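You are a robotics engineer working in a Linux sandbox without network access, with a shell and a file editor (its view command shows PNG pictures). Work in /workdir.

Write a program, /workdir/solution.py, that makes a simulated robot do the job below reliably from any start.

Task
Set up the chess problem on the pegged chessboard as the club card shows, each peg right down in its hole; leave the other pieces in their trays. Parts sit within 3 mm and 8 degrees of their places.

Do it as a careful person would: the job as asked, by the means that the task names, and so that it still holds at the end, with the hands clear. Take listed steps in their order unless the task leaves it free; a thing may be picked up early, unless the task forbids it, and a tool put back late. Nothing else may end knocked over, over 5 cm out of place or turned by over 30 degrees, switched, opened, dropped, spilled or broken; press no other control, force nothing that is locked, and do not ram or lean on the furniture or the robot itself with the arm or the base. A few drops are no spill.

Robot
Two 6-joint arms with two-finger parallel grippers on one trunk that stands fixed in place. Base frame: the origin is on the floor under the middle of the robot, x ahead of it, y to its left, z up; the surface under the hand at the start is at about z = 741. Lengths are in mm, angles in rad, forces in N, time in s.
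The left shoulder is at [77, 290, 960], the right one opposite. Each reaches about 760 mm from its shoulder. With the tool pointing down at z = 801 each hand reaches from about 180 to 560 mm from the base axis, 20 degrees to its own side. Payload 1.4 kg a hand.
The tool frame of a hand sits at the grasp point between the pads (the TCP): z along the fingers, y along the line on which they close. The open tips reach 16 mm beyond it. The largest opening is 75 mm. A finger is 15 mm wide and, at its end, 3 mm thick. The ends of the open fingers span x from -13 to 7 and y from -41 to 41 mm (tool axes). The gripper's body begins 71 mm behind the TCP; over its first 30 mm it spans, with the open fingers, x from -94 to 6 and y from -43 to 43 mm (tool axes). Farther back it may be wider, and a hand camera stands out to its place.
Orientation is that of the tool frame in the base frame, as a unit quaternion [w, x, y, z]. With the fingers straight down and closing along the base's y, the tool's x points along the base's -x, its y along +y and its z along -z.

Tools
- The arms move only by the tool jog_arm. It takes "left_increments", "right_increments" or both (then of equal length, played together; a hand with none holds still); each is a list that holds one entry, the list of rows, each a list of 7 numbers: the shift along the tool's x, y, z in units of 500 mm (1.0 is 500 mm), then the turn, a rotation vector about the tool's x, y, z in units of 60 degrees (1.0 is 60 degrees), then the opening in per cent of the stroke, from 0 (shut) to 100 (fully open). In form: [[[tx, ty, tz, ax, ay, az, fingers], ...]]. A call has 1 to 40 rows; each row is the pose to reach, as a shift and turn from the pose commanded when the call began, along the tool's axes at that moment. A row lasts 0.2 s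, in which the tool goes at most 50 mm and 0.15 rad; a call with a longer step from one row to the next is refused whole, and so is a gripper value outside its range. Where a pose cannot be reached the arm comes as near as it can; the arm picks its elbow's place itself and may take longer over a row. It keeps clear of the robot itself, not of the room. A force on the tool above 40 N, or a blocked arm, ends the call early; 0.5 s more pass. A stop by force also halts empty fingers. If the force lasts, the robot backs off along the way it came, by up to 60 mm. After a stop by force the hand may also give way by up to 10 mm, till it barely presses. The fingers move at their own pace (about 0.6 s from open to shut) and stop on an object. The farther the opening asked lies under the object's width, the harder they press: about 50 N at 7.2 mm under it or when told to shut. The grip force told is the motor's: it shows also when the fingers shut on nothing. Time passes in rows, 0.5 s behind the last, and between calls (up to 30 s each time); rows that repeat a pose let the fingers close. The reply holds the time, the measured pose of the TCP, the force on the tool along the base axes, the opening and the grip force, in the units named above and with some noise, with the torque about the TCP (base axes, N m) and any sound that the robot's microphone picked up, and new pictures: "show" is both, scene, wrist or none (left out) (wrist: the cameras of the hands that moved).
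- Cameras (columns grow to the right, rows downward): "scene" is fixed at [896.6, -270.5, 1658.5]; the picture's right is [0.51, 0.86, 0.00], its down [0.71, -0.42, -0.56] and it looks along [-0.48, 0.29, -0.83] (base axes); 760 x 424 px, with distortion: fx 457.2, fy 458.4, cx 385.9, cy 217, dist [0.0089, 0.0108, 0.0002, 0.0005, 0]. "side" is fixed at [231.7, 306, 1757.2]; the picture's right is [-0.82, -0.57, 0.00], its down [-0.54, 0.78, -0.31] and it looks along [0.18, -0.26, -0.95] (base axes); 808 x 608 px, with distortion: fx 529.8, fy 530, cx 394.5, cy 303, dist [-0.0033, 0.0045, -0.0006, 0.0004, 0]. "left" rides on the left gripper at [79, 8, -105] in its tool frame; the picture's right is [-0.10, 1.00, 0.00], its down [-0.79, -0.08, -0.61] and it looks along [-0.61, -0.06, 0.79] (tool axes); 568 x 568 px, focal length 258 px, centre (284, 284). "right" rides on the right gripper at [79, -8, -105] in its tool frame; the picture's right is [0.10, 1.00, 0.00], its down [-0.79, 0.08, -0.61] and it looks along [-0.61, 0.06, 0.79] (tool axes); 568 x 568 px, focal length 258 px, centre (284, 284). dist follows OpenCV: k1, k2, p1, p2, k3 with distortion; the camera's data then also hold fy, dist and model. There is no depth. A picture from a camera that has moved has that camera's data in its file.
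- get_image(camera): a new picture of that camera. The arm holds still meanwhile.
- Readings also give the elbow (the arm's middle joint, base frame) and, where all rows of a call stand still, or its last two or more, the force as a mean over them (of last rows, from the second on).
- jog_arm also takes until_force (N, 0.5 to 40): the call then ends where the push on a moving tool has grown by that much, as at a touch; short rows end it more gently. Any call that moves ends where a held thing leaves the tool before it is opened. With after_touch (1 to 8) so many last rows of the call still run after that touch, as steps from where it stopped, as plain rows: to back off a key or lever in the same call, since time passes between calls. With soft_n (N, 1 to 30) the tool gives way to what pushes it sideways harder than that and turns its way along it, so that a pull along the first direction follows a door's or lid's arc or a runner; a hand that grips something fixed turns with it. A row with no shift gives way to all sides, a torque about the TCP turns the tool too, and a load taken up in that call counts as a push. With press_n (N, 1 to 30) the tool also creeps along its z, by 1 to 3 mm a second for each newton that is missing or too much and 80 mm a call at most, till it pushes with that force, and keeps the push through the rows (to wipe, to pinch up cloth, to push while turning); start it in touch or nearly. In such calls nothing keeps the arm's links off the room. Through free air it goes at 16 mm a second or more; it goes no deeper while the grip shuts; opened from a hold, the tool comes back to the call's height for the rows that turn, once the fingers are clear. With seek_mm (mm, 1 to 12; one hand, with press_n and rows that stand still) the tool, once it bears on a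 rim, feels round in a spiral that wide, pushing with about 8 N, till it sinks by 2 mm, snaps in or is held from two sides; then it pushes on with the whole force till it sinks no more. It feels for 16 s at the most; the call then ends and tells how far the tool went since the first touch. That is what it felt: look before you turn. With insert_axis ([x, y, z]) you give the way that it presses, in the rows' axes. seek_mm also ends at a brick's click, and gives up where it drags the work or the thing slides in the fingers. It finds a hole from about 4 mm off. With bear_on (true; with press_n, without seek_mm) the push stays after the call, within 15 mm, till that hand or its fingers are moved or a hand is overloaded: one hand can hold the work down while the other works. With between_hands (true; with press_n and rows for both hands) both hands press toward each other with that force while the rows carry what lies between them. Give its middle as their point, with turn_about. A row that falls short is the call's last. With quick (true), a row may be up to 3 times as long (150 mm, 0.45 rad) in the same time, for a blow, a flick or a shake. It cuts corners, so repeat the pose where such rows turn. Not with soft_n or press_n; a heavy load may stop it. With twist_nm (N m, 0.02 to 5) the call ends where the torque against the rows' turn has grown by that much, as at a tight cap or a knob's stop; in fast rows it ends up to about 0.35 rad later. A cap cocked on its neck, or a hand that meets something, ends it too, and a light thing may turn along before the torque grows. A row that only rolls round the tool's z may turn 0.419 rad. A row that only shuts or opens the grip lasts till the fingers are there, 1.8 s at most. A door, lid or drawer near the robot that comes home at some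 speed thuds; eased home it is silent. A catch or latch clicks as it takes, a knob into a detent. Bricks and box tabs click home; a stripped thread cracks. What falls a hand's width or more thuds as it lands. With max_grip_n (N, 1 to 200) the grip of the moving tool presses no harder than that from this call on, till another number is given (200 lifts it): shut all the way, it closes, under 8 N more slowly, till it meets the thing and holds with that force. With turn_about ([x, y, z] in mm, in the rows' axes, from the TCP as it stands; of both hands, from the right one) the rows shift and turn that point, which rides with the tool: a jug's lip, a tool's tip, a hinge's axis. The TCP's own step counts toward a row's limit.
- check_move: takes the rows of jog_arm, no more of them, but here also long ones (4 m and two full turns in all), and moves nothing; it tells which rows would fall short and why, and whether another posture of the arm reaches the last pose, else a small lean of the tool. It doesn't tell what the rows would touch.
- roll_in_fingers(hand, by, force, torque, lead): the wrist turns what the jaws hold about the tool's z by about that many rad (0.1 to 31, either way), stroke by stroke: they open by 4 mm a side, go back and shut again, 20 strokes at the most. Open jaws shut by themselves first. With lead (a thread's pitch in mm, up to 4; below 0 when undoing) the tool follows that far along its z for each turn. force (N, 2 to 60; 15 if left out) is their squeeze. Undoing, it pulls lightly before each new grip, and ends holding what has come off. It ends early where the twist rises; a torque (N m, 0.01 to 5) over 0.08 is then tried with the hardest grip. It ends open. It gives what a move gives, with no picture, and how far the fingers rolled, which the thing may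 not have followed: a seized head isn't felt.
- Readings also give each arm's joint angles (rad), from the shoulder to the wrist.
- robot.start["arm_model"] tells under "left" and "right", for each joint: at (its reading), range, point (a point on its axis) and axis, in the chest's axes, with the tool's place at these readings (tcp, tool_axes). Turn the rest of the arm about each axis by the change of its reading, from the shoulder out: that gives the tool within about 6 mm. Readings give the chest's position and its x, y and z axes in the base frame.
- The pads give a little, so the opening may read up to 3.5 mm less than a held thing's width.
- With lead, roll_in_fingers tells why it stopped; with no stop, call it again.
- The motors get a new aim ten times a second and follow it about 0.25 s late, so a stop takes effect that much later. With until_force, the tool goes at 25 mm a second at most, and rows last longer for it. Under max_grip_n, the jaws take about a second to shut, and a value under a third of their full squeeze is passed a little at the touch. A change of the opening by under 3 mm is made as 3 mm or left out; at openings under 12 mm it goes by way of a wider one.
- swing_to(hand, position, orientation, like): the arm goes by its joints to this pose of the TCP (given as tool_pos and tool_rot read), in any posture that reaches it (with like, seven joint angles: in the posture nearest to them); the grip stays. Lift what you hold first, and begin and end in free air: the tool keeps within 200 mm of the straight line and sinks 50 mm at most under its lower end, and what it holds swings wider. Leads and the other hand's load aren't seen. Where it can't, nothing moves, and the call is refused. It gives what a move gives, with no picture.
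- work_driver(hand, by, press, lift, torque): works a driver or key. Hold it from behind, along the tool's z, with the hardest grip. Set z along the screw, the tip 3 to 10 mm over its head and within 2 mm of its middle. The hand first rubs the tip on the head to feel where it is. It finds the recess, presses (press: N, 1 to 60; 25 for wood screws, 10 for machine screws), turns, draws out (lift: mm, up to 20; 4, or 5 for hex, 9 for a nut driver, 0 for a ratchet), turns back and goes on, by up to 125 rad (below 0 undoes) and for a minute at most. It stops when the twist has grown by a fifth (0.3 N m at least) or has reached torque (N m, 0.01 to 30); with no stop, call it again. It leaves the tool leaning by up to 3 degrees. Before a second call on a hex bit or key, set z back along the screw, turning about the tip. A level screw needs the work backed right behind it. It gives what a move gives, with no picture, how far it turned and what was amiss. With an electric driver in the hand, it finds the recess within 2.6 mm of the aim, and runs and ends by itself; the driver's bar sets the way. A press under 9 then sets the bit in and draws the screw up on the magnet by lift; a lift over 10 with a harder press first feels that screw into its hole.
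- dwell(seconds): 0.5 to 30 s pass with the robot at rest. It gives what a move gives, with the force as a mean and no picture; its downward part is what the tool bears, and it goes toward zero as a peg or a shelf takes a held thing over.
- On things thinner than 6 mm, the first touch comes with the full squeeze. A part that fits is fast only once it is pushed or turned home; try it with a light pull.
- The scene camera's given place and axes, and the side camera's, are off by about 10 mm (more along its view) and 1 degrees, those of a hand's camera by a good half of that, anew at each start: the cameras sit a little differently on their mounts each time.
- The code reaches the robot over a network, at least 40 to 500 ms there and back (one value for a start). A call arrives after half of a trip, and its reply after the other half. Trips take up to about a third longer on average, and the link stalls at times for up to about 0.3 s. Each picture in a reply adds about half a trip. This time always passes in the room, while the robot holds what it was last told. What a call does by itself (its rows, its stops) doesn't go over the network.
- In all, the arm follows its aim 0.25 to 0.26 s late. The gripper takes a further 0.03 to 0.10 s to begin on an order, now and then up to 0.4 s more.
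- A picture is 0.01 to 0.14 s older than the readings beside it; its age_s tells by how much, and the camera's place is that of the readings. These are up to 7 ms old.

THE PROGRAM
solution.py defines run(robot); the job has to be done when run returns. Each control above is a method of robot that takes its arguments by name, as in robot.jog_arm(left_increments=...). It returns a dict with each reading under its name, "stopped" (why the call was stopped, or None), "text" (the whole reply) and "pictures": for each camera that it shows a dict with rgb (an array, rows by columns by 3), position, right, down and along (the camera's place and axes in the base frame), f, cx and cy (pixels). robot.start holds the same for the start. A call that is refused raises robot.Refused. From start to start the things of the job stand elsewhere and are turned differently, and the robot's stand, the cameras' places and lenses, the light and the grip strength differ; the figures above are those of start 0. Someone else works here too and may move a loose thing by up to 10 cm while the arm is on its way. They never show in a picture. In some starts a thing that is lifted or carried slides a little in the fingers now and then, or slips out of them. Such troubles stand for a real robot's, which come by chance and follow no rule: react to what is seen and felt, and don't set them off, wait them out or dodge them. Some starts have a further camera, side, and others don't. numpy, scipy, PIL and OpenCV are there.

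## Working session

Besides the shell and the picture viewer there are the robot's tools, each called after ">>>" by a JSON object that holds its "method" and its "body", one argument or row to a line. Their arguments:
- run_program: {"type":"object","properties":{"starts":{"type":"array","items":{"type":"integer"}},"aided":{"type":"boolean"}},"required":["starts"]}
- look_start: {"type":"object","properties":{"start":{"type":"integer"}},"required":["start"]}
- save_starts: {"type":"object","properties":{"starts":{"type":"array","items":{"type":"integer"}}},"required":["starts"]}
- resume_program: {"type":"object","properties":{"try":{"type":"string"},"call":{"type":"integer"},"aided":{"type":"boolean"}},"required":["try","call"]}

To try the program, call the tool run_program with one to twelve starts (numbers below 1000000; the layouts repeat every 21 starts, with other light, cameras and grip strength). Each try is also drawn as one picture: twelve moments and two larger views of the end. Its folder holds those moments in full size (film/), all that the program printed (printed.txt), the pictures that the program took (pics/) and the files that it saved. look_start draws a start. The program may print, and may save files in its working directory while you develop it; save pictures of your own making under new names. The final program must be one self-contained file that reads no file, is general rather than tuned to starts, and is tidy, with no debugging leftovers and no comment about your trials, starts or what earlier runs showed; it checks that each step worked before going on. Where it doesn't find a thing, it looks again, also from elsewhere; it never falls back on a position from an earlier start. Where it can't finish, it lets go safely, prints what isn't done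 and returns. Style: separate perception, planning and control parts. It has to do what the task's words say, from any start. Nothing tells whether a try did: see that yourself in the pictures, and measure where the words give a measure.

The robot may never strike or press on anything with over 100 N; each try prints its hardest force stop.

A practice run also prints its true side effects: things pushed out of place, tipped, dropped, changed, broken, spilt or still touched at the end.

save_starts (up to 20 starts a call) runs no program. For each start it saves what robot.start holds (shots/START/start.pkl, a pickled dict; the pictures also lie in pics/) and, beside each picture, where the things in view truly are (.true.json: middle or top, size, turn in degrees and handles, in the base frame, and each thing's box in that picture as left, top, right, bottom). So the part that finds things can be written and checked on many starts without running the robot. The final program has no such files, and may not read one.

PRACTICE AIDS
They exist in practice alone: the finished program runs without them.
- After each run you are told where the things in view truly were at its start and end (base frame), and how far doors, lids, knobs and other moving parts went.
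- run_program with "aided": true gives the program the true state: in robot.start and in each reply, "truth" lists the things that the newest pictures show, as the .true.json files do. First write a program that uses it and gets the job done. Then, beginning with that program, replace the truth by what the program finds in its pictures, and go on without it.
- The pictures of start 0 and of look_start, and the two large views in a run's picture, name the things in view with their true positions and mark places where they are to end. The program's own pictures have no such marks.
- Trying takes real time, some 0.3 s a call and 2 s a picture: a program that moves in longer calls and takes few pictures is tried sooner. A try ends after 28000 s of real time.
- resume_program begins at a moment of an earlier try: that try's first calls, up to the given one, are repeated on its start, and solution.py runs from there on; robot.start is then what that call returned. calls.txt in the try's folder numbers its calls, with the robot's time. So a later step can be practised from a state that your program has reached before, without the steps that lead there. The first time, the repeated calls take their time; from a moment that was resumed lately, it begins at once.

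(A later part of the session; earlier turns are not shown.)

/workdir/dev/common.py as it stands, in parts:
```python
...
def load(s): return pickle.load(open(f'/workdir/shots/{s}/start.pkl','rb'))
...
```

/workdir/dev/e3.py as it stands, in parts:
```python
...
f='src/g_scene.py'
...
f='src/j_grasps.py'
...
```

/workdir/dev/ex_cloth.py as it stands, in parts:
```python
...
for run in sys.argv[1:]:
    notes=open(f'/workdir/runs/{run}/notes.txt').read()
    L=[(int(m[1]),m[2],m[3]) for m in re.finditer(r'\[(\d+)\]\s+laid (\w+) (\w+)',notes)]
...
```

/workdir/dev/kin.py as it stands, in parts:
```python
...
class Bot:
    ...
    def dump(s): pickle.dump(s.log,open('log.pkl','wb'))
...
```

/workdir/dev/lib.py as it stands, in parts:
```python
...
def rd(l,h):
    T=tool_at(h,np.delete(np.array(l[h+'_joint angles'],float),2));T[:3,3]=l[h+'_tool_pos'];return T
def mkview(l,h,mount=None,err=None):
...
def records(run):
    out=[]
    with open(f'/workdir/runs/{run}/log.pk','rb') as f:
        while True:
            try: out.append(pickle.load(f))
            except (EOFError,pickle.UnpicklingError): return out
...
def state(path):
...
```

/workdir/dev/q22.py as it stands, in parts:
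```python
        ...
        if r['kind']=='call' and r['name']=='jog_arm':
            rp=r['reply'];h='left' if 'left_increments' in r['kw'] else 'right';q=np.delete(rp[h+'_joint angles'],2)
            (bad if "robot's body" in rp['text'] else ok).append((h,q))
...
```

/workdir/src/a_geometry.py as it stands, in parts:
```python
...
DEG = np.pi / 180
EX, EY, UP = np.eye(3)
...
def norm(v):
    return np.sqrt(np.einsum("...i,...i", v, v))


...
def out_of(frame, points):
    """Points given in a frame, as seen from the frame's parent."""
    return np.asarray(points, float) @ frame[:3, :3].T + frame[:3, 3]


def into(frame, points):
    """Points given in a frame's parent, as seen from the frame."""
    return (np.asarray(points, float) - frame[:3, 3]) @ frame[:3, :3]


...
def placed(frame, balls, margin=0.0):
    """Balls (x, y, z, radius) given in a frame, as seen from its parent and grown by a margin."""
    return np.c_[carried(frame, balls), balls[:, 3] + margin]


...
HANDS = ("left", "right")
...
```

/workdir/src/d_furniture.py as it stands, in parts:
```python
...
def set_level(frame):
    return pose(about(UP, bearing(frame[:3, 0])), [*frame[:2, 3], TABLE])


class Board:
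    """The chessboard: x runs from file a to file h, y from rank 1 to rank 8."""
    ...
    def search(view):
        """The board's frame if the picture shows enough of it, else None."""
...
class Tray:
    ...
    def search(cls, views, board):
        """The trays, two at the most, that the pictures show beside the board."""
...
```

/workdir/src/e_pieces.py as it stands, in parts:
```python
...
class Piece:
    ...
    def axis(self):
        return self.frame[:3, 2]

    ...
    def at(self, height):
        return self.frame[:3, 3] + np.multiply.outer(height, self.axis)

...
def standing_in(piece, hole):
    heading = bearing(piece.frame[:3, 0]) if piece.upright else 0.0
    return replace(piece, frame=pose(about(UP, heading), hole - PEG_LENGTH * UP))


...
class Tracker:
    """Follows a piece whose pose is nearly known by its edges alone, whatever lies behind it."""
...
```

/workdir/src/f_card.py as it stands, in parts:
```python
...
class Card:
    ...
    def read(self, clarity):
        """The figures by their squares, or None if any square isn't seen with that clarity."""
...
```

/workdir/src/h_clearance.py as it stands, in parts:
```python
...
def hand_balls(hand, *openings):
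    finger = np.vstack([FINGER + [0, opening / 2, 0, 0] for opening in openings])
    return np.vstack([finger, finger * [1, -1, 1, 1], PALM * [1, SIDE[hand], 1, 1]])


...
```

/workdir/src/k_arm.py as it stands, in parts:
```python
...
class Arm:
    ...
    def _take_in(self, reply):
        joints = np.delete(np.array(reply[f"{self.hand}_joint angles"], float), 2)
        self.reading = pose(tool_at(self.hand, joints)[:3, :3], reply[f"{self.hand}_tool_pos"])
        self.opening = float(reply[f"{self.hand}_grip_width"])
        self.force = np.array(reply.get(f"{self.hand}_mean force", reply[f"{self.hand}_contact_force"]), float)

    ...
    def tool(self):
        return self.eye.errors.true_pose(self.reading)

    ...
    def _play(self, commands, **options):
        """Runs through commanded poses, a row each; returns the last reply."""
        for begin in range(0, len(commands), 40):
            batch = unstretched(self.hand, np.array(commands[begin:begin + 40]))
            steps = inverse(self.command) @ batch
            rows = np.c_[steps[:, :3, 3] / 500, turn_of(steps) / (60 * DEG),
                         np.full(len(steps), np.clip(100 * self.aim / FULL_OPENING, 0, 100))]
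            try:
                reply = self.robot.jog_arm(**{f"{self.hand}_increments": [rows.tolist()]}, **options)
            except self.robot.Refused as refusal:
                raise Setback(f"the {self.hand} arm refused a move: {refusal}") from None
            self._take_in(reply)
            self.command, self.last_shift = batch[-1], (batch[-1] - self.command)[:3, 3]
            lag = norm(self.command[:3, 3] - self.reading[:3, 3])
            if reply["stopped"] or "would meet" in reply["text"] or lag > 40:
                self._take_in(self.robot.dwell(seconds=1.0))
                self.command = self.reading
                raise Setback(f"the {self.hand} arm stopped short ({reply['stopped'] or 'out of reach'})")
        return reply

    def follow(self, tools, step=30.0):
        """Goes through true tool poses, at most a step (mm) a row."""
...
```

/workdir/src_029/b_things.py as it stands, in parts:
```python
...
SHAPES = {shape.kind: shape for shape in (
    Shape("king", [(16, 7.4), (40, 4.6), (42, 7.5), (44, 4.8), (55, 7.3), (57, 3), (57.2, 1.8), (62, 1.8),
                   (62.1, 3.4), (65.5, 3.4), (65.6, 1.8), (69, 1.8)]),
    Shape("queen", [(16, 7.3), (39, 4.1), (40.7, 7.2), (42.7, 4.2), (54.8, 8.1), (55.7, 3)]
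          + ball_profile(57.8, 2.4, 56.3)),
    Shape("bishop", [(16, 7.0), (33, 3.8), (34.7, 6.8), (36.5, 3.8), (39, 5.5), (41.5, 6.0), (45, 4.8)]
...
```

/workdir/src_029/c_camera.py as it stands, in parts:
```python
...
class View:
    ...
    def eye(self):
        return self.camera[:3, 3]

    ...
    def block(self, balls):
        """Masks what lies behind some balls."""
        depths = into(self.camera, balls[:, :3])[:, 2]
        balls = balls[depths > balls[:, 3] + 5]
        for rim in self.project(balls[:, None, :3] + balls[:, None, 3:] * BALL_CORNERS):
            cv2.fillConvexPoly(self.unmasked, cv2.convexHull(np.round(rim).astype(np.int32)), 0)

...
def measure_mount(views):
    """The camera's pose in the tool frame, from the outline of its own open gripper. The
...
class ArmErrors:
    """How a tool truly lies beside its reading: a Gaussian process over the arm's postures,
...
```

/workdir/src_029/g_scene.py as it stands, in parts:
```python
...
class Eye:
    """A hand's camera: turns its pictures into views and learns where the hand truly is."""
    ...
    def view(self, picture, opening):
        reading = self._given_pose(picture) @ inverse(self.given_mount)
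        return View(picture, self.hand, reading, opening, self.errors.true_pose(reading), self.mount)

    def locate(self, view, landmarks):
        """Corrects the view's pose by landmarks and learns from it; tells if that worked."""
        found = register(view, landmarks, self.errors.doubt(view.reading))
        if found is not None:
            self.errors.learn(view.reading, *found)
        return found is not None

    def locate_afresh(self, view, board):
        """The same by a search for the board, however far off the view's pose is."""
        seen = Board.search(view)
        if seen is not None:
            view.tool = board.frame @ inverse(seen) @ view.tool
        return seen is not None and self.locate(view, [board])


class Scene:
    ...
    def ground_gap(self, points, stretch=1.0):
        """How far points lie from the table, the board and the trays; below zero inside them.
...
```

View /workdir/v/z.png

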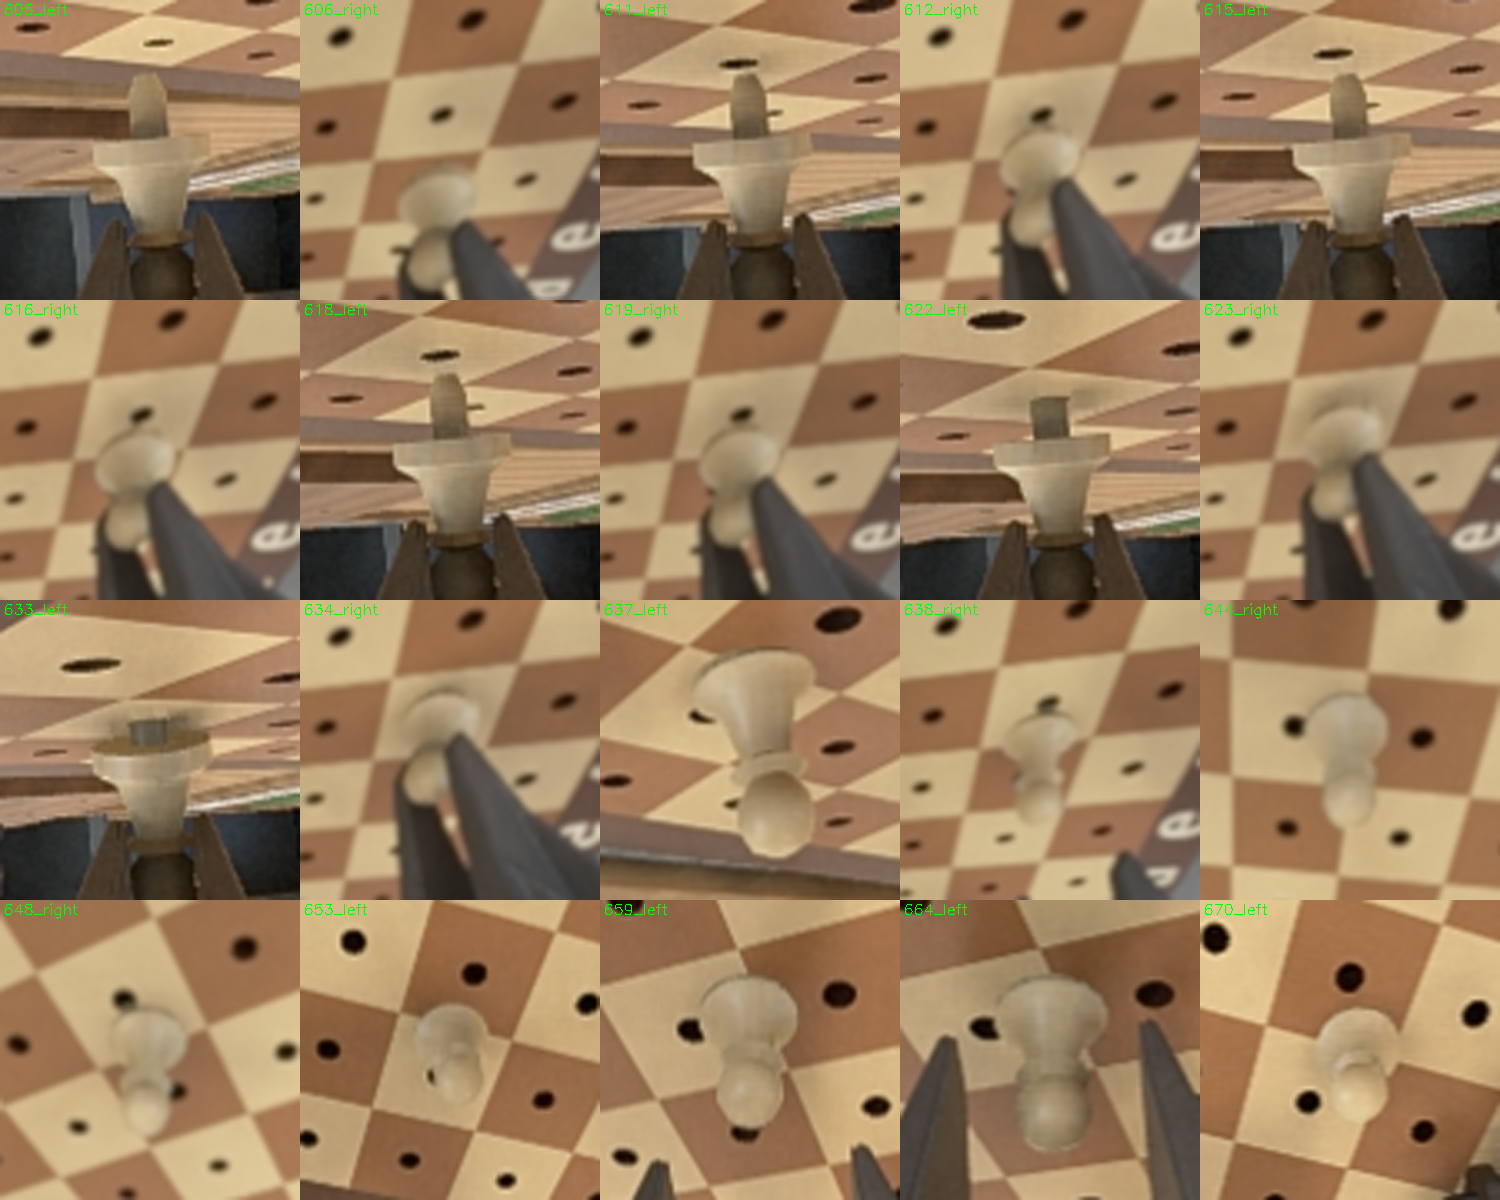

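```bash
cd /workdir && sed -n '/^class Piece/,/^class Study/p;/^class Tracker/,$p' src/e_pieces.py; cat src/h_clearance.py
```

```text
class Piece:
    colour: str
    shape: Shape
    frame: np.ndarray
    agreement: float = 1.0  # The share of its outline that was seen.

    def __str__(self):
        return " ".join(self.name)

    @property
    def name(self):
        return self.colour, self.shape.kind

    @property
    def axis(self):
        return self.frame[:3, 2]

    @property
    def middle(self):
        return self.at(self.shape.length / 2)

    @property
    def core(self):
        """Points along the axis of the piece's body."""
        return self.at(np.linspace(PEG_LENGTH + 4, self.shape.length - 8, 10))

    @property
    def upright(self):
        return self.axis[2] > np.cos(25 * DEG)

    def at(self, height):
        return self.frame[:3, 3] + np.multiply.outer(height, self.axis)

    def gap(self, points):
        return self.shape.gap(into(self.frame, points))

    def moved(self, twist, pivot):
        turn = rotation(twist[3:])
        return replace(self, frame=pose(turn, twist[:3] + pivot - turn @ pivot) @ self.frame)

    def sits_in(self, hole):
        foot = self.at(PEG_LENGTH) - hole
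        return norm(foot[:2]) < 2.5 and abs(foot[2]) < 2.0 and self.axis[2] > np.cos(6 * DEG)

    def _hulls(self, view):
        corners = out_of(self.frame, self.shape.corners)
        pixels, firsts = view.project(corners).astype(np.float32), self.shape.firsts
        return corners, pixels, [a + cv2.convexHull(pixels[a:b], returnPoints=False)[:, 0]
                                 for a, b in zip(firsts, firsts[1:])]

    def paint(self, view, image, value):
        """Fills the piece's silhouette in an image of the view; a standing piece's peg is out of sight."""
        _, pixels, hulls = self._hulls(view)
        if into(view.camera, self.middle)[2] > 40:
            for hull in hulls[1:] if self.upright else hulls:
                cv2.fillConvexPoly(image, np.round(8 * pixels[hull]).astype(np.int32), value, shift=3)
        return image

    def outline(self, view):
        """Points spread evenly over the piece's outline in a view, and the tangents there."""
        corners, pixels, hulls = self._hulls(view)
        starts, ends = np.concatenate(hulls), np.concatenate([np.roll(hull, -1) for hull in hulls])
        pixels = (pixels - pixels.min(0)) * (250 / max(np.ptp(pixels, axis=0).max(), 1)) + 5
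        ways = pixels[ends] - pixels[starts]
        run = np.r_[0, np.cumsum(norm(ways))]
        share, edge = np.modf(np.interp(np.arange(2, run[-1], 6), run, np.arange(len(run))))
        edge, share = edge.astype(int), share[:, None]
        filled = np.zeros((261, 261), np.uint8)
        for hull in hulls:
            cv2.fillConvexPoly(filled, np.round(8 * pixels[hull]).astype(np.int32), 1, shift=3)
        beside = pixels[starts[edge]] + share * ways[edge] + 3.5 * unit(ways[edge])[:, ::-1] * [1, -1]
        free = filled[tuple(np.round(beside).astype(int).T[::-1])] == 0
        first, last = corners[starts[edge[free]]], corners[ends[edge[free]]]
        return first + share[free] * (last - first), unit(last - first)


def balls_of(pieces):
    return np.vstack([np.zeros((0, 4))] + [placed(piece.frame, piece.shape.balls) for piece in pieces])


def standing_in(piece, hole):
    heading = bearing(piece.frame[:3, 0]) if piece.upright else 0.0
    return replace(piece, frame=pose(about(UP, heading), hole - PEG_LENGTH * UP))


class Study:
class Tracker:
    """Follows a piece whose pose is nearly known by its edges alone, whatever lies behind it."""

    STEPS = np.arange(-20, 20.1, 0.5)
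    TRIALS = np.vstack([np.zeros(6), np.random.default_rng(0).normal(size=(600, 6))])
    STIFFNESS, GOOD_FIT, SURE_FIT = 0.002, 0.47, 0.63
    # How far a piece may be from where it is expected: along, then about three axes.
    AT_REST = np.array([2.0, 2.0, 1.2, 1.5 * DEG, 1.5 * DEG, 3 * DEG])
    ROUGHLY_KNOWN = np.array([3.0, 3.0, 2.5, 5 * DEG, 5 * DEG, 5 * DEG])
    GRIPPED = np.array([2.5, 1.0, 2.5, 3 * DEG, 6 * DEG, 3 * DEG])
    IN_HOLE = np.array([1.0, 1.0, 2.4, 3 * DEG, 3 * DEG, 15 * DEG])

    def __init__(self, scene, views, piece):
        """Leaves out of each view the pieces in front of this one, and those of its own colour."""
        self.scene, self.free = scene, {}
        others = [other for other in scene.pieces if norm(other.middle - piece.middle) > 12]
        for view in views:
            taken = np.zeros_like(view.unmasked)
            for other in others:
                if other.colour == piece.colour or norm(other.middle - view.eye) < norm(piece.middle - view.eye):
                    other.paint(view, taken, 1)
            self.free[view] = view.unmasked * (1 - cv2.dilate(taken, np.ones((3, 3), np.uint8)))

    def _across_outline(self, piece, pivot):
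        """Rows for the piece's twist about a pivot, and the strength of edges across its outline.
        The peg counts twice."""
        rows, strengths = [], []
        for view, free in self.free.items():
            points, tangents = piece.outline(view)
            in_sight = (sample(free, view.project(points)) > 0) & ~self.scene.hides(view.eye, points)
            keep = np.repeat(np.arange(len(points)), in_sight * (1 + (into(piece.frame, points)[:, 2] < PEG_LENGTH)))
            pixels, normals, sensitivity = view.edge_geometry(points[keep], tangents[keep])
            pixels = pixels[:, None] + self.STEPS[:, None] * normals[:, None]
            rise = sample(view.colour, pixels + normals[:, None]) - sample(view.colour, pixels - normals[:, None])
            if piece.colour == "black":
                rise = np.maximum(rise, 0)
            rows.append(twist_rows(points[keep], sensitivity, pivot))
            strengths.append(np.maximum(norm(rise) - 4, 0) * sample(free, pixels))
        return np.vstack(rows), np.vstack(strengths)

    def _improve(self, piece, pivot, ways, change, scatters):
        """Improves a change of pose: by trials of some scatters or, for none, by least squares."""
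        for scatter in scatters:
            rows, strengths = self._across_outline(piece.moved(ways @ change, pivot), pivot + ways[:3] @ change)
            rows = rows @ ways
            if len(rows) < 15:
                return 0.0, change
            if scatter:
                trials = scatter * self.TRIALS
                worth = ndimage.gaussian_filter1d(strengths / (strengths + 15), 1 + 3 * scatter)
                steps = np.clip(2 * (trials @ rows.T - self.STEPS[0]) + 0.5, 0, len(self.STEPS) - 1).astype(int)
                scores = worth[np.arange(len(rows)), steps].mean(1) - self.STIFFNESS * norm(change + trials)**2
                change = change + trials[scores.argmax()]
            else:
                nearby = strengths * np.exp(-(self.STEPS / 1.8)**4)
                peaks = np.maximum(nearby - 0.7 * nearby.max(1, keepdims=True), 1e-6)
                miss, strength = peaks @ self.STEPS / peaks.sum(1), np.minimum(nearby.max(1) / 14, 1)
                weighted = rows.T * strength / (1 + (miss / 0.8)**2)
                change = change + np.linalg.solve(weighted @ rows + 8 * np.eye(6), 1.3 * weighted @ miss - 4 * change)
        return np.sum(strength * np.exp(-(miss / 0.8)**2)) / (len(miss) + 10) - self.STIFFNESS * change @ change, change

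    def follow(self, piece, pivot, axes, spreads):
        """The piece as it is seen, and the share of its outline that lies on edges. It may have
        shifted along and turned about some axes through a pivot, each by about its spread."""
        ways = np.kron(np.eye(2), axes) * spreads
        if piece.shape.round:
            ways[3:] -= np.outer(piece.axis, piece.axis) @ ways[3:]
        ranked = [(0.0, change) for change in self.TRIALS]
        for count, scatters in ((24, (0.6, 0.25, 0, 0)), (6, (0.5, 0.2, 0.1, 0, 0)), (2, (0.2, 0.05, 0, 0, 0, 0))):
            ranked = sorted((self._improve(piece, pivot, ways, change, scatters) for _, change in ranked[:count]),
                            key=lambda entry: -entry[0])
        agreement, change = ranked[0]
        return piece.moved(ways @ change, pivot), agreement

    def follow_held(self, piece, pivot, tool_axes, doubt):
        """The same for a piece in the fingers, which may have swung far round their closing line."""
        spreads = self.GRIPPED * (1 if piece.shape.round else np.array([1, 1.5, 1, 2.5, 1, 2.5]))
        best, most = None, -np.inf
        for swing, factor in ((0, doubt), (0, 2.0), (20, 1.2), (-20, 1.2), (40, 1.2), (-40, 1.2)):
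            if swing == 0 or most < self.SURE_FIT:
                swung = piece.moved(np.r_[0, 0, 0, swing * DEG * tool_axes[:, 1]], pivot)
                seen, agreement = self.follow(swung, pivot, tool_axes, factor * spreads)
                score = agreement - 0.12 * angle_between(seen.axis, piece.axis)
                if score > most:
                    best, most = (seen, agreement), score
        return best
# ======================================================================================
# Planning: room for the hand. Bodies are lists of balls (x, y, z, radius).
# ======================================================================================

def finger_section(z):
    """Where a finger's back is at a place along the tool, and how thick the finger is there."""
    return (np.interp(z, [-57, -38, 2.8, FINGERTIP], [-92, -55, -18.5, TIP_BACK]),
            np.interp(z, [-55, -11, FINGERTIP], [25, 7.5, 3.1]))


def finger_edges(opening):
    """Points along the outer edges of the fingers' ends, and all across the gap that their tips sweep."""
    z = FINGERTIP - np.arange(0, 17, 2.0)
    back, thickness = finger_section(z)
    edges = [np.c_[x, side * (opening / 2 + thickness), z]
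             for x in (back, np.full(len(z), TIP_FRONT)) for side in (-1, 1)]
    across = np.linspace(-1, 1, 3 + int(opening / RIM_WIDTH)) * (opening / 2 + thickness[0])
    return np.vstack(edges + [lattice([TIP_BACK, 0, TIP_FRONT], across, [FINGERTIP])])


def finger_balls():
    """The wedge of the finger on the tool's +y side, with its pad at y = 0."""
    balls = [[x, y, FINGERTIP, 0] for x in (TIP_BACK, TIP_FRONT) for y in (0, 3.1)]
    for z in (15.7, 11.8, 7.5, 2.8, -3, -10, -18, -27, -37, -48, -60):
        back, radius = np.divide(finger_section(z), [1, 2])
        first, last = back + 1.35 * radius, TIP_FRONT - radius
        balls += [[x, radius, z, radius] for x in np.linspace(first, last, 2 + int((last - first) / (3 + radius)))]
    return np.array(balls)


FINGER = finger_balls()
PALM = np.vstack([np.c_[lattice([-78, -55, -32, -10], [-48, -24, 0, 24, 48], [-86]), np.full(20, 18)],
                  [[-44, 0, z, 38] for z in (-115, -140, -170)],
                  [[x, 7, -120, 12] for x in (10, 30, 50, 68)], [[86, 7, -114, 19]]])


def hand_balls(hand, *openings):
    finger = np.vstack([FINGER + [0, opening / 2, 0, 0] for opening in openings])
    return np.vstack([finger, finger * [1, -1, 1, 1], PALM * [1, SIDE[hand], 1, 1]])


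def link_middles(hand, tools):
    """The middles of balls of LINK_RADIUS along the arm, from its shoulder to its wrist."""
    places = arm_chain(hand, joints_for(hand, tools)[0])[0][..., 1:5, :]
    shares = np.arange(1, 5)[:, None, None] / 4
    middles = places[..., None, :-1, :] * (1 - shares) + places[..., None, 1:, :] * shares
    return middles.reshape(tools.shape[:-2] + (-1, 3))


def free_width(scene, hand):
    """How far the free space reaches to a hand's side: furniture may stand beside the table."""
    if len(scene.trays) < 2:
        return 1e3
    return max(SIDE[hand] * tray.frame[1, 3] for tray in scene.trays) + 265


def parked(scene, hand):
    return pose(facing(0.0), [290, min(350, free_width(scene, hand) - 95) * SIDE[hand], TABLE + 200])


class Room:
    """The free space for one arm, as the scene and the other arm leave it. With no pose given,
    the other arm is taken to be somewhere about its parking place."""

    LINK_RADIUS, BETWEEN_ARMS = 45.0, 45.0

    def __init__(self, scene, eye, other_tool=None, ignore=()):
        self.scene, self.eye, self.hand = scene, eye, eye.hand
        self.pieces = [piece for piece in scene.pieces if piece not in ignore]
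        self.pieces += filter(scene.is_seated, scene.lost)
        other, margin = OTHER[self.hand], self.BETWEEN_ARMS
        if other_tool is None:
            other_tool, margin = parked(scene, other), 2 * margin
        links = link_middles(other, other_tool)
        self.other = np.vstack([placed(other_tool, hand_balls(other, FULL_OPENING)[::-3], margin),
                                np.c_[links, np.full(len(links), self.LINK_RADIUS + margin)]])

    def joints(self, tools):
        """The joint angles and the arm's slack for true tool poses."""
        return joints_for(self.hand, self.eye.errors.reading_for(tools))

    def within_reach(self, tools):
        """The tool poses, drawn a little toward the shoulder where the arm would fall short."""
        inward = unit(level(shoulder(self.hand) - tools[..., :3, 3]))
        for _ in range(4):
            tools = shifted(tools, np.clip(4 - self.joints(tools)[1], 0, 8)[..., None] * inward)
        return tools

    def within_width(self, tools, balls, margin):
        """The tool poses, drawn inward where a body on the tool would near the free space's sides."""
        for side in HANDS:
            beyond = (SIDE[side] * carried(tools, balls)[..., 1] + balls[:, 3]).max(-1) - free_width(self.scene, side)
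            tools = shifted(tools, np.outer(np.clip(beyond + margin, 0, 60), -SIDE[side] * EY))
        return tools

    def wall_gap(self, points):
        """How far points stay from the robot's trunk, the furniture, the card and the other arm."""
        gap = norm(np.maximum(points[..., ::2] - TRUNK_EDGE, 0)) - 20
        for side in HANDS:
            gap = np.minimum(gap, free_width(self.scene, side) - SIDE[side] * points[..., 1])
        if self.scene.board is not None:
            local = points - self.scene.board.frame[:3, 3]
            to_card = np.maximum((165 - local[..., 0]) * 0.88 + local[..., 2] * 0.48, np.abs(local[..., 1]) - 290)
            gap = np.minimum(gap, to_card)
        near = points[..., 2] > (self.other[:, 2] - self.other[:, 3]).min() - 90
        gap[near] = np.minimum(gap[near], (cdist(self.other[:, :3], points[near]) - self.other[:, 3:]).min(0))
        return gap

    def piece_gap(self, points, radii):
        flat, radii = points.reshape(-1, 3), np.broadcast_to(radii, points.shape[:-1]).ravel()
        gap = np.full(len(flat), 1e3)
        for piece in self.pieces:
            near = np.flatnonzero(cdist([piece.middle], flat)[0] < radii + piece.shape.length / 2 + 35)
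            gap[near] = np.minimum(gap[near], piece.gap(flat[near]))
        return gap.reshape(points.shape[:-1])

    def gaps(self, tools, balls):
        """For tool poses: how far each ball on the tool stays from the ground, and from all else."""
        points, radii = carried(tools, balls), balls[:, 3]
        links = self.wall_gap(link_middles(self.hand, tools)[..., 1::3, :]).min(-1, keepdims=True)
        rest = np.minimum(self.piece_gap(points, radii), self.wall_gap(points)) - radii
        return self.scene.ground_gap(points) - radii, np.minimum(rest, links - self.LINK_RADIUS)

    def gap(self, tools, balls):
        return np.minimum(*self.gaps(tools, balls)).min(-1)

    def risk(self, tools, balls):
        """How tight it is for a body on the tool. The fingertips' place is known best, so they
        may come nearest to things."""
        ground, rest = self.gaps(tools, balls)
        doubt = np.minimum(np.hypot(balls[:, 0], balls[:, 2] - FINGERTIP) / 90, 1)
        return (0.7 * shortfall(ground, 4 * doubt, 1 + 13 * doubt).max(-1)
                + 1.5 * shortfall(rest, 2.5 + 3 * doubt, 8 + 10 * doubt).max(-1))

    def catching_risk(self, tools, opening):
        """The risk that the fingers land on the rack or a rim, or drag it along as they shut."""
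        return shortfall(self.scene.ground_gap(carried(tools, finger_edges(opening)), 3.0).min(-1), 1.2, 4.5)

    def posture_risk(self, tools, lookout):
        """The risk of nearing the arm's limits, of a wrist that is turned far, of seeing few
        landmarks from a lookout's height above the pose, and of repeating what has failed."""
        joints, slack = joints_for(self.hand, tools)
        near = slack > -60
        if near.any():
            slack[near] = self.joints(tools[near])[1]
        tilt = -np.arcsin(tools[:, 2, 0].clip(-1, 1))
        repeating = sum(np.exp(-np.sum(((tools - failed) / [0.5, 0.5, 0.5, 30])**2, axis=(1, 2)))
                        for failed in self.scene.failed_poses)
        return (shortfall(slack, 7, 40) + 0.03 * joints[:, 5]**2 + 0.15 * ((tilt - 12 * DEG) / (35 * DEG))**2
                + 0.6 * shortfall(self.marks_seen(shifted(tools, lookout * UP)), 0, 9) + 0.7 * repeating)

    def hidden_share(self, tools, points):
        """The share of some points that the pieces hide from the camera at each tool pose."""
        return behind_balls((tools @ self.eye.mount)[..., :3, 3], points, balls_of(self.pieces)).mean(-1)

    def marks_seen(self, tools):
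        """How many marks of the board and the trays the camera sees well from each tool pose."""
        cameras, marks = tools @ self.eye.mount, self.scene.marks()
        local = carried(inverse(cameras), marks)
        aside, down, ahead = np.abs(local[..., 0]), local[..., 1], local[..., 2]
        return np.sum((np.maximum(aside, -down) < 1.05 * ahead) & (down < np.maximum(aside - 0.3 * ahead, 0))
                      & (cameras[:, 2, 3:] - marks[:, 2] > 0.22 * norm(local)) & (ahead < 400), axis=1)


def shortfall(value, needed, wanted):
    """Zero from the wanted value on, one at the needed value, infinite below it."""
    return np.where(value < needed, np.inf, np.clip((wanted - value) / (wanted - needed), 0, 1)**2)
```

```bash
cd /workdir/dev && export OMP_NUM_THREADS=1 OPENBLAS_NUM_THREADS=1 && cat > q61.py <<'P'
from lib import *
import json
d='/workdir/runs/031_start228/pics/'
def pic(n):
    p=json.load(open(d+n+'.json'));p['rgb']=cv2.imread(d+n+'.png')[...,::-1].copy();return p
names=sorted([os.path.basename(f)[:-4] for f in glob.glob(d+'*.png')],key=lambda f:int(f.split('_')[0]))
c,st=state('029_start123/state_84')
E={}
S=Scene()
for h in HANDS:
    e=E[h]=Eye.__new__(Eye);e.hand=h;e.errors=ArmErrors(h);e.mount=e.given_mount=c.arms[h].eye.given_mount
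    V=[e.view(pic(n),75.) for n in [n for n in names if n.endswith(h) and n[:3]!='000'][:4]]
    e.mount=measure_mount(V)
    for v in V:v.mount=e.mount
    seen=[f for f in map(Board.search,V) if f is not None]
    S.board=S.board or Board(set_level(seen[-1]))
    print(h,[e.locate_afresh(v,S.board) for v in V])
hole=S.board.hole('g2');B=S.board.frame[:3,:3]
V={}
for n in names:
    k=int(n.split('_')[0]);h=n.split('_')[1]
    if 480<k<666:
        op=11.5 if h=='left' and 600<k<635 else 24 if k in(637,657,659,664) else 75.
        v=V[k]=E[h].view(pic(n),op);T0=v.tool;ok=E[h].locate(v,[S.board])
        if k>600:
            b=hand_balls(h,op);g=S.ground_gap(out_of(v.tool,b[:,:3]))-b[:,3]
            print(n,ok,'tool',(v.tool[:3,3]-hole)@B,'read',(v.reading[:3,3]-hole)@B,'corr',(v.tool-T0)[:3,3]@B,'tilt %.1f roll %.1f'%(-np.arcsin(v.tool[2,0])/DEG,np.arcsin(v.tool[2,1])/DEG),'eye',(v.eye-hole)@B,'gap %.1f'%g.min(),b[g.argmin()])
pickle.dump((S.board.frame,{k:(v.rgb,v.focal,v.hand,v.reading,v.opening,v.tool,v.mount) for k,v in V.items()}),open('/workdir/v/q61.pk','wb'))
for a,b,z in ((605,606,15),(611,612,3),(615,616,3),(618,619,3),(622,623,-4),(633,634,-5),(637,638,-4)):
    V[b].block(placed(V[a].tool,hand_balls('left',V[a].opening),.8))
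    best=None
    for dx in (0,-5,-10):
        p=standing_in(Piece('white',SHAPES['pawn'],np.eye(4)),hole+(10+z)*UP+dx*B[:,0])
        q,ag=Tracker(S,[V[a],V[b]],p).follow(p,p.at(20),np.eye(3),Tracker.ROUGHLY_KNOWN)
        if best is None or ag>best[1]:best=q,ag
    q,ag=best;print(a,'%.2f'%ag,'tip',(q.at(0.)-hole)@B,'head',(q.at(33.)-hole)@B,'axis',q.axis@B/DEG,'head in tool',into(V[a].tool,q.at(33.)))
P
python q61.py
```

```text
left [True, True, True, False]
right [False, True, True, True]
602_left True tool [-5.95 -6.87 70.52] read [-11.09 -15.33  86.22] corr [-0.13  1.01 -0.8 ] tilt 53.5 roll 1.1 eye [-107.35  -89.13   66.88] gap 54.5 [ 6.9  -8.85 17.4   0.  ]
605_left True tool [-5.28 -3.73 52.37] read [-10.02 -12.41  68.35] corr [-0.53  0.14 -0.27] tilt 54.7 roll 0.9 eye [-107.14  -85.27   46.04] gap 36.5 [ 6.9  -8.85 17.4   0.  ]
606_right True tool [ 85.4   89.85 149.25] read [ 74.63  82.12 154.43] corr [ 0.31  1.37 -0.13] tilt 39.5 roll 0.3 eye [216.7   57.63 187.91] gap 153.2 [  6.9 -40.6  17.4   0. ]
611_left True tool [-6.11 -4.59 39.23] read [ -9.99 -13.53  55.28] corr [-0.76  0.32 -0.29] tilt 53.3 roll 0.9 eye [-109.09  -84.89   35.95] gap 23.2 [ 6.9  -8.85 17.4   0.  ]
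612_right True tool [ 85.49  89.86 149.44] read [ 74.63  82.14 154.44] corr [0.11 0.04 0.17] tilt 39.5 roll 0.3 eye [216.78  57.64 188.16] gap 153.4 [  6.9 -40.6  17.4   0. ]
615_left True tool [-5.55 -3.39 40.52] read [ -8.12 -12.46  56.71] corr [-1.3   0.16 -0.11] tilt 53.5 roll 1.0 eye [-108.54  -83.66   36.95] gap 24.5 [ 6.9  -8.85 17.4   0.  ]
616_right True tool [ 85.48  89.84 149.47] read [ 74.63  82.14 154.44] corr [0.   0.01 0.06] tilt 39.5 roll 0.2 eye [216.76  57.62 188.21] gap 153.5 [  6.9 -40.6  17.4   0. ]
618_left True tool [-4.79 -4.16 40.1 ] read [ -7.37 -13.84  56.34] corr [ 0.05  0.62 -0.05] tilt 53.4 roll 1.0 eye [-107.89  -84.31   36.68] gap 24.0 [ 6.9  -8.85 17.4   0.  ]
619_right True tool [ 85.48  89.77 149.54] read [ 74.63  82.14 154.44] corr [ 0.02 -0.05  0.1 ] tilt 39.4 roll 0.2 eye [216.73  57.49 188.32] gap 153.6 [  6.9 -40.6  17.4   0. ]
622_left True tool [-4.66 -4.95 33.09] read [ -7.8  -14.34  48.49] corr [ 0.72 -0.32  0.79] tilt 53.2 roll 0.9 eye [-107.78  -85.1    30.19] gap 17.0 [ 6.9  -8.85 17.4   0.  ]
623_right True tool [ 85.65  89.77 149.58] read [ 74.63  82.14 154.44] corr [ 0.18 -0.    0.09] tilt 39.5 roll 0.2 eye [216.93  57.53 188.3 ] gap 153.6 [  6.9 -40.6  17.4   0. ]
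633_left True tool [-2.39 -2.97 28.73] read [ -7.06 -12.4   43.83] corr [ 1.47 -0.06  0.55] tilt 55.4 roll 1.7 eye [-105.9   -82.26   20.81] gap 12.9 [ 6.9  -8.85 17.4   0.  ]
634_right True tool [ 85.59  89.78 149.61] read [ 74.63  82.14 154.44] corr [-0.04  0.01  0.07] tilt 39.5 roll 0.3 eye [216.88  57.6  188.34] gap 153.6 [  6.9 -40.6  17.4   0. ]
637_left True tool [-6.16 -9.31 68.18] read [-10.97 -17.75  84.7 ] corr [-0.07 -0.49 -1.21] tilt 53.3 roll 1.3 eye [-109.83  -88.73   65.1 ] gap 51.9 [  6.9 -15.1  17.4   0. ]
638_right True tool [ 85.7   90.03 149.19] read [ 74.63  82.14 154.44] corr [ 0.13  0.26 -0.4 ] tilt 39.5 roll 0.3 eye [216.99  57.71 187.79] gap 153.2 [  6.9 -40.6  17.4   0. ]
644_right True tool [ -3.95 -14.66 120.35] read [-13.36 -21.26 126.6 ] corr [ 0.77  0.97 -1.08] tilt 29.7 roll -0.2 eye [  -0.61 -141.2   181.58] gap 123.6 [ 6.9 40.6 17.4  0. ]
646_right True tool [  3.34 -15.55 116.82] read [ -6.08 -22.54 123.84] corr [-0.11  0.03 -0.98] tilt 29.5 roll -0.0 eye [  68.86 -123.71  178.32] gap 120.3 [ 6.9 40.6 17.4  0. ]
648_right True tool [ 12.2  -13.01 118.8 ] read [  2.2  -21.55 125.47] corr [0.81 0.67 0.05] tilt 29.5 roll -0.1 eye [122.7  -74.46 180.32] gap 122.2 [ 6.9 40.6 17.4  0. ]
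650_right True tool [ 18.61  -1.75 121.49] read [ 10.57 -10.76 128.06] corr [-1.27 -0.75 -0.3 ] tilt 29.8 roll -0.1 eye [140.39  33.53 182.29] gap 124.9 [ 6.9 40.6 17.4  0. ]
653_left True tool [-31.54 -14.26 108.71] read [-35.26 -22.39 117.09] corr [ 1.13 -0.34  1.39] tilt 9.7 roll 0.5 eye [-123.88  -43.83  196.25] gap 112.1 [  6.9 -40.6  17.4   0. ]
655_left True tool [ -3.86 -24.05 104.01] read [ -7.66 -31.85 113.94] corr [-0.07  0.34 -1.45] tilt 9.6 roll 0.2 eye [  -0.52 -120.83  191.69] gap 107.6 [  6.9 -40.6  17.4   0. ]
657_left True tool [-19.2   -0.76  86.56] read [-24.34  -7.95  96.85] corr [ 0.82 -0.54  0.39] tilt 14.5 roll -5.1 eye [-58.44 -97.76 164.76] gap 66.7 [ 6.9 15.1 17.4  0. ]
659_left True tool [-18.38  -0.2   56.26] read [-21.03  -8.53  65.84] corr [-2.13  0.94  0.67] tilt 14.6 roll -5.2 eye [-57.78 -97.37 134.17] gap 36.4 [ 6.9 15.1 17.4  0. ]
664_left True tool [-13.92  -1.9   23.92] read [-16.57 -10.01  33.58] corr [ 0.63 -0.45 -0.35] tilt 14.3 roll -5.2 eye [-53.71 -98.49 102.35] gap 4.1 [ 6.9 15.1 17.4  0. ]
605 0.62 tip [ 0.6   1.63 15.04] head [ 2.48  3.32 47.94] axis [ 3.26  2.93 57.13] head in tool [-2.44  0.04 11.11]
611 0.68 tip [0.6  1.49 1.48] head [ 0.85  1.47 34.47] axis [ 0.43 -0.03 57.29] head in tool [-1.69 -0.06 10.24]
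615 0.75 tip [0.03 1.79 3.31] head [ 3.13  4.28 36.07] axis [ 5.39  4.33 56.88] head in tool [-3.32  0.03 11.96]
618 0.67 tip [2.06 2.07 2.43] head [ 1.82  1.79 35.43] axis [-0.42 -0.49 57.29] head in tool [-1.55  0.1   9.92]
622 0.62 tip [-0.1  -0.79 -4.13] head [ 0.37  0.35 28.84] axis [ 0.81  1.98 57.26] head in tool [-0.95  0.66  8.37]
633 0.60 tip [ 1.48  0.74 -7.2 ] head [ 0.46  0.84 25.78] axis [-1.76  0.16 57.27] head in tool [-0.19  0.96  5.51]
637 0.68 tip [-11.37  -1.21 -12.2 ] head [-13.28   0.23  20.71] axis [-3.31  2.5  57.15] head in tool [37.79 10.79 29.16]
```

```bash
cd /workdir/dev && export OMP_NUM_THREADS=1 OPENBLAS_NUM_THREADS=1 && cat > q62.py <<'P'
from lib import *
import re
out=[]
for run in sorted(glob.glob('/workdir/runs/02[89]_start*')):
    run=os.path.basename(run)
    C={r['call']:r for r in records(run) if r['kind']=='call'}
    notes=open(f'/workdir/runs/{run}/notes.txt').read().splitlines()
    for i,l in enumerate(notes):
        if ' seated ' in l:
            n=int(l[1:l.index(']')])
            # n, n-1 pictures; n-2 rise; n-3 open; n-4,n-5 pictures
            k=n-6;
            while C[k]['name']=='jog_arm':k-=1
            h='left' if 'left_increments' in C[n-3]['kw'] else 'right'
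            held=[x for x in notes[:i] if ' held ' in x][-1]
            tip=np.array(re.search(r' tip \[([^\]]*)\]',held).group(1).split(),float)
            cmd=np.zeros(3);seq=[]
            j=k
            while C[j]['name']!='jog_arm':j-=1
            p0=np.array(C[j]['reply'][h+'_tool_pos']);f0=np.array(C[j]['reply'][h+'_contact_force']);f=f0;p=p0
            for j in range(k+1,n-5):
                r=C[j]['reply'];T=rd(r,h);cmd+=T[:3,:3]@np.array(C[j]['kw'][h+'_increments'][0][-1][:3])*500
                p=T[:3,3];f=np.array(r.get(h+'_mean force',r[h+'_contact_force']));seq.append((cmd.copy(),p-p0,f))
            r=C[n-3]['reply']
            out.append(dict(run=run,n=n,name=' '.join(l.split()[3:5]),k=n-6-k,cmd=cmd,moved=p-p0,f0=f0,f=f,tip=tip,jump=np.array(r[h+'_tool_pos'])-p,f1=np.array(r.get(h+'_mean force',r[h+'_contact_force'])),seq=seq))
pickle.dump(out,open('/workdir/v/q62.pk','wb'))
print(len(out),np.bincount([o['k'] for o in out]))
print('jump',np.percentile([norm(o['jump']) for o in out],[50,80,90,97,100]))
print('tip z',np.percentile([o['tip'][2] for o in out],[0,10,50,80,90,97,100]))
for o in sorted(out,key=lambda o:-o['k'])[:22]:print(o['run'],o['n'],o['name'],o['k'],'cmd',o['cmd'].round(1),'moved',o['moved'].round(1),'f',o['f'].round(),'f1',o['f1'].round(),'tip',o['tip'],'jump',o['jump'].round(1))
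P
python q62.py | sed 's/  */ /g; s/\[ /[/g; s/ \]/]/g'
```

```text
196 [0 108 67 15 5 0 0 0 1]
jump [0.94 1.61 1.98 2.92 6.3]
tip z [-10.8 -10.05 -9.5 -9.2 -9.1 -8.87 -6.3]
028_start103 162 black king 8 cmd [-4.2 2.3 -12.] moved [2.8 -0.1 -4.] f [3. -2. 3.] f1 [3. -1. -1.] tip [-0.5 -0.1 -9.1] jump [-0.8 -0.3 -1.]
028_start103 295 black pawn 4 cmd [-1.5 0.8 -7.] moved [1.2 -1.5 -3.9] f [3. -1. 3.] f1 [2. -1. 0.] tip [0. -0.1 -9.8] jump [-1. 1.3 -2.1]
028_start103 675 white pawn 4 cmd [-1.5 1.1 -5.9] moved [1.4 -1.3 -2.8] f [0. 0. 2.] f1 [0. 0. 2.] tip [1.3 -1.3 -9.4] jump [-2. 0.1 -1.3]
028_start108 548 black pawn 4 cmd [-0.8 0.3 -7.] moved [0.3 -0.5 -4.3] f [-1. 1. 6.] f1 [-0. 1. 2.] tip [1. -0.7 -9.2] jump [-0.9 0.6 -3.1]
029_start119 300 black pawn 4 cmd [-1.6 0.5 -6.8] moved [2. -0.2 -3.8] f [1. 1. 3.] f1 [1. 1. 1.] tip [-0.9 -0.1 -9.9] jump [-1. 0. -1.]
029_start119 504 white pawn 4 cmd [-0.9 0. -13.1] moved [0.4 -1.1 -6.8] f [1. -1. 13.] f1 [-2. 2. 2.] tip [0.1 -1.2 -6.7] jump [-1. 1.2 -6.1]
028_start101 608 white pawn 3 cmd [-0.5 0.7 -10.5] moved [0.4 -0.1 -6.] f [1. -2. 11.] f1 [-1. 0. 0.] tip [4.4 -2.2 -6.4] jump [0.2 -0.9 2.]
028_start104 468 white queen 3 cmd [0.5 0.8 -6.2] moved [-0.4 0.9 -2.8] f [0. -1. 1.] f1 [2. -0. 1.] tip [-0.8 0.7 -9.4] jump [-1. -0.5 -1.5]
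028_start110 360 white pawn 3 cmd [0.2 -0.3 -9.8] moved [-0.1 0.5 -3.9] f [-4. -3. 13.] f1 [-1. -0. 3.] tip [-0.1 0.3 -6.5] jump [1. 1.5 -5.1]
028_start110 544 white knight 3 cmd [0.8 -0. -6.1] moved [-0.9 -1.3 -3.4] f [2. 1. 6.] f1 [-1. 1. 2.] tip [-0.1 0.2 -9.5] jump [2.5 1.1 -2.1]
028_start29 223 black pawn 3 cmd [-1.5 -0.9 -5.8] moved [1.7 0.9 -3.8] f [3. 0. 2.] f1 [3. 1. -0.] tip [-0.2 -0.5 -10.3] jump [-0.1 -0.3 -0.9]
029_start111 330 black pawn 3 cmd [-0.8 0.5 -6.1] moved [0.2 0.6 -3.6] f [2. 2. 3.] f1 [-3. -3. 1.] tip [-0.4 0.1 -9.6] jump [1. 0.3 -0.5]
029_start115 149 black king 3 cmd [-0.3 -0.8 -4.7] moved [2. 0.5 -2.4] f [0. 0. 3.] f1 [-3. -1. 1.] tip [-1. -1.3 -9.2] jump [-0.6 0.3 -0.9]
029_start115 197 black pawn 3 cmd [-0.5 -0.1 -4.7] moved [0.2 -0.2 -3.] f [1. -0. 2.] f1 [-0. 0. 1.] tip [0. 0.3 -10.5] jump [-0.1 0.1 -0.3]
029_start115 416 white knight 3 cmd [0.3 -0.2 -6.] moved [0.1 -0.3 -4.6] f [-7. -3. 6.] f1 [-1. -1. 1.] tip [-0.2 -0.6 -9.9] jump [0.1 0.2 1.2]
029_start117 137 black king 3 cmd [-0.5 0.3 -5.5] moved [0.9 -0.3 -3.6] f [-1. -0. 2.] f1 [-2. 1. 1.] tip [0.1 0.2 -10.] jump [-0.1 -0.2 -0.2]
029_start119 138 black king 3 cmd [0. -0.1 -7.5] moved [0.7 0.3 -3.6] f [-0. -1. 0.] f1 [-3. -1. 1.] tip [0.2 -0.6 -9.5] jump [-0.2 0.9 0.4]
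029_start123 464 white knight 3 cmd [0.6 -0.2 -5.9] moved [0.3 0.6 -3.3] f [-2. 2. 0.] f1 [-1. 1. 1.] tip [-1.3 1. -9.] jump [0. -0.1 0.]
029_start124 270 black pawn 3 cmd [-0.3 0.3 -5.3] moved [0. -0.3 -3.2] f [-1. 0. 2.] f1 [-1. 0. 2.] tip [0.2 0.3 -9.6] jump [-0.2 -0.3 -0.6]
029_start124 429 white knight 3 cmd [-0.2 -0.5 -6.2] moved [0.3 0.3 -3.9] f [-4. 1. 6.] f1 [0. -0. 0.] tip [-0.9 0.3 -8.7] jump [0.5 0.4 1.5]
029_start124 638 white king 3 cmd [0.1 0.5 -5.7] moved [1. -0.6 -3.] f [-0. 0. 3.] f1 [0. 0. 2.] tip [-0.3 0.3 -9.2] jump [-0.2 0.7 -1.2]
028_start100 321 black rook 2 cmd [0.3 0.2 -4.1] moved [0.1 0.5 -3.] f [0. -0. 2.] f1 [-1. -0. 0.] tip [-0.7 0.5 -9.5] jump [-0.3 0.6 -1.7]
```

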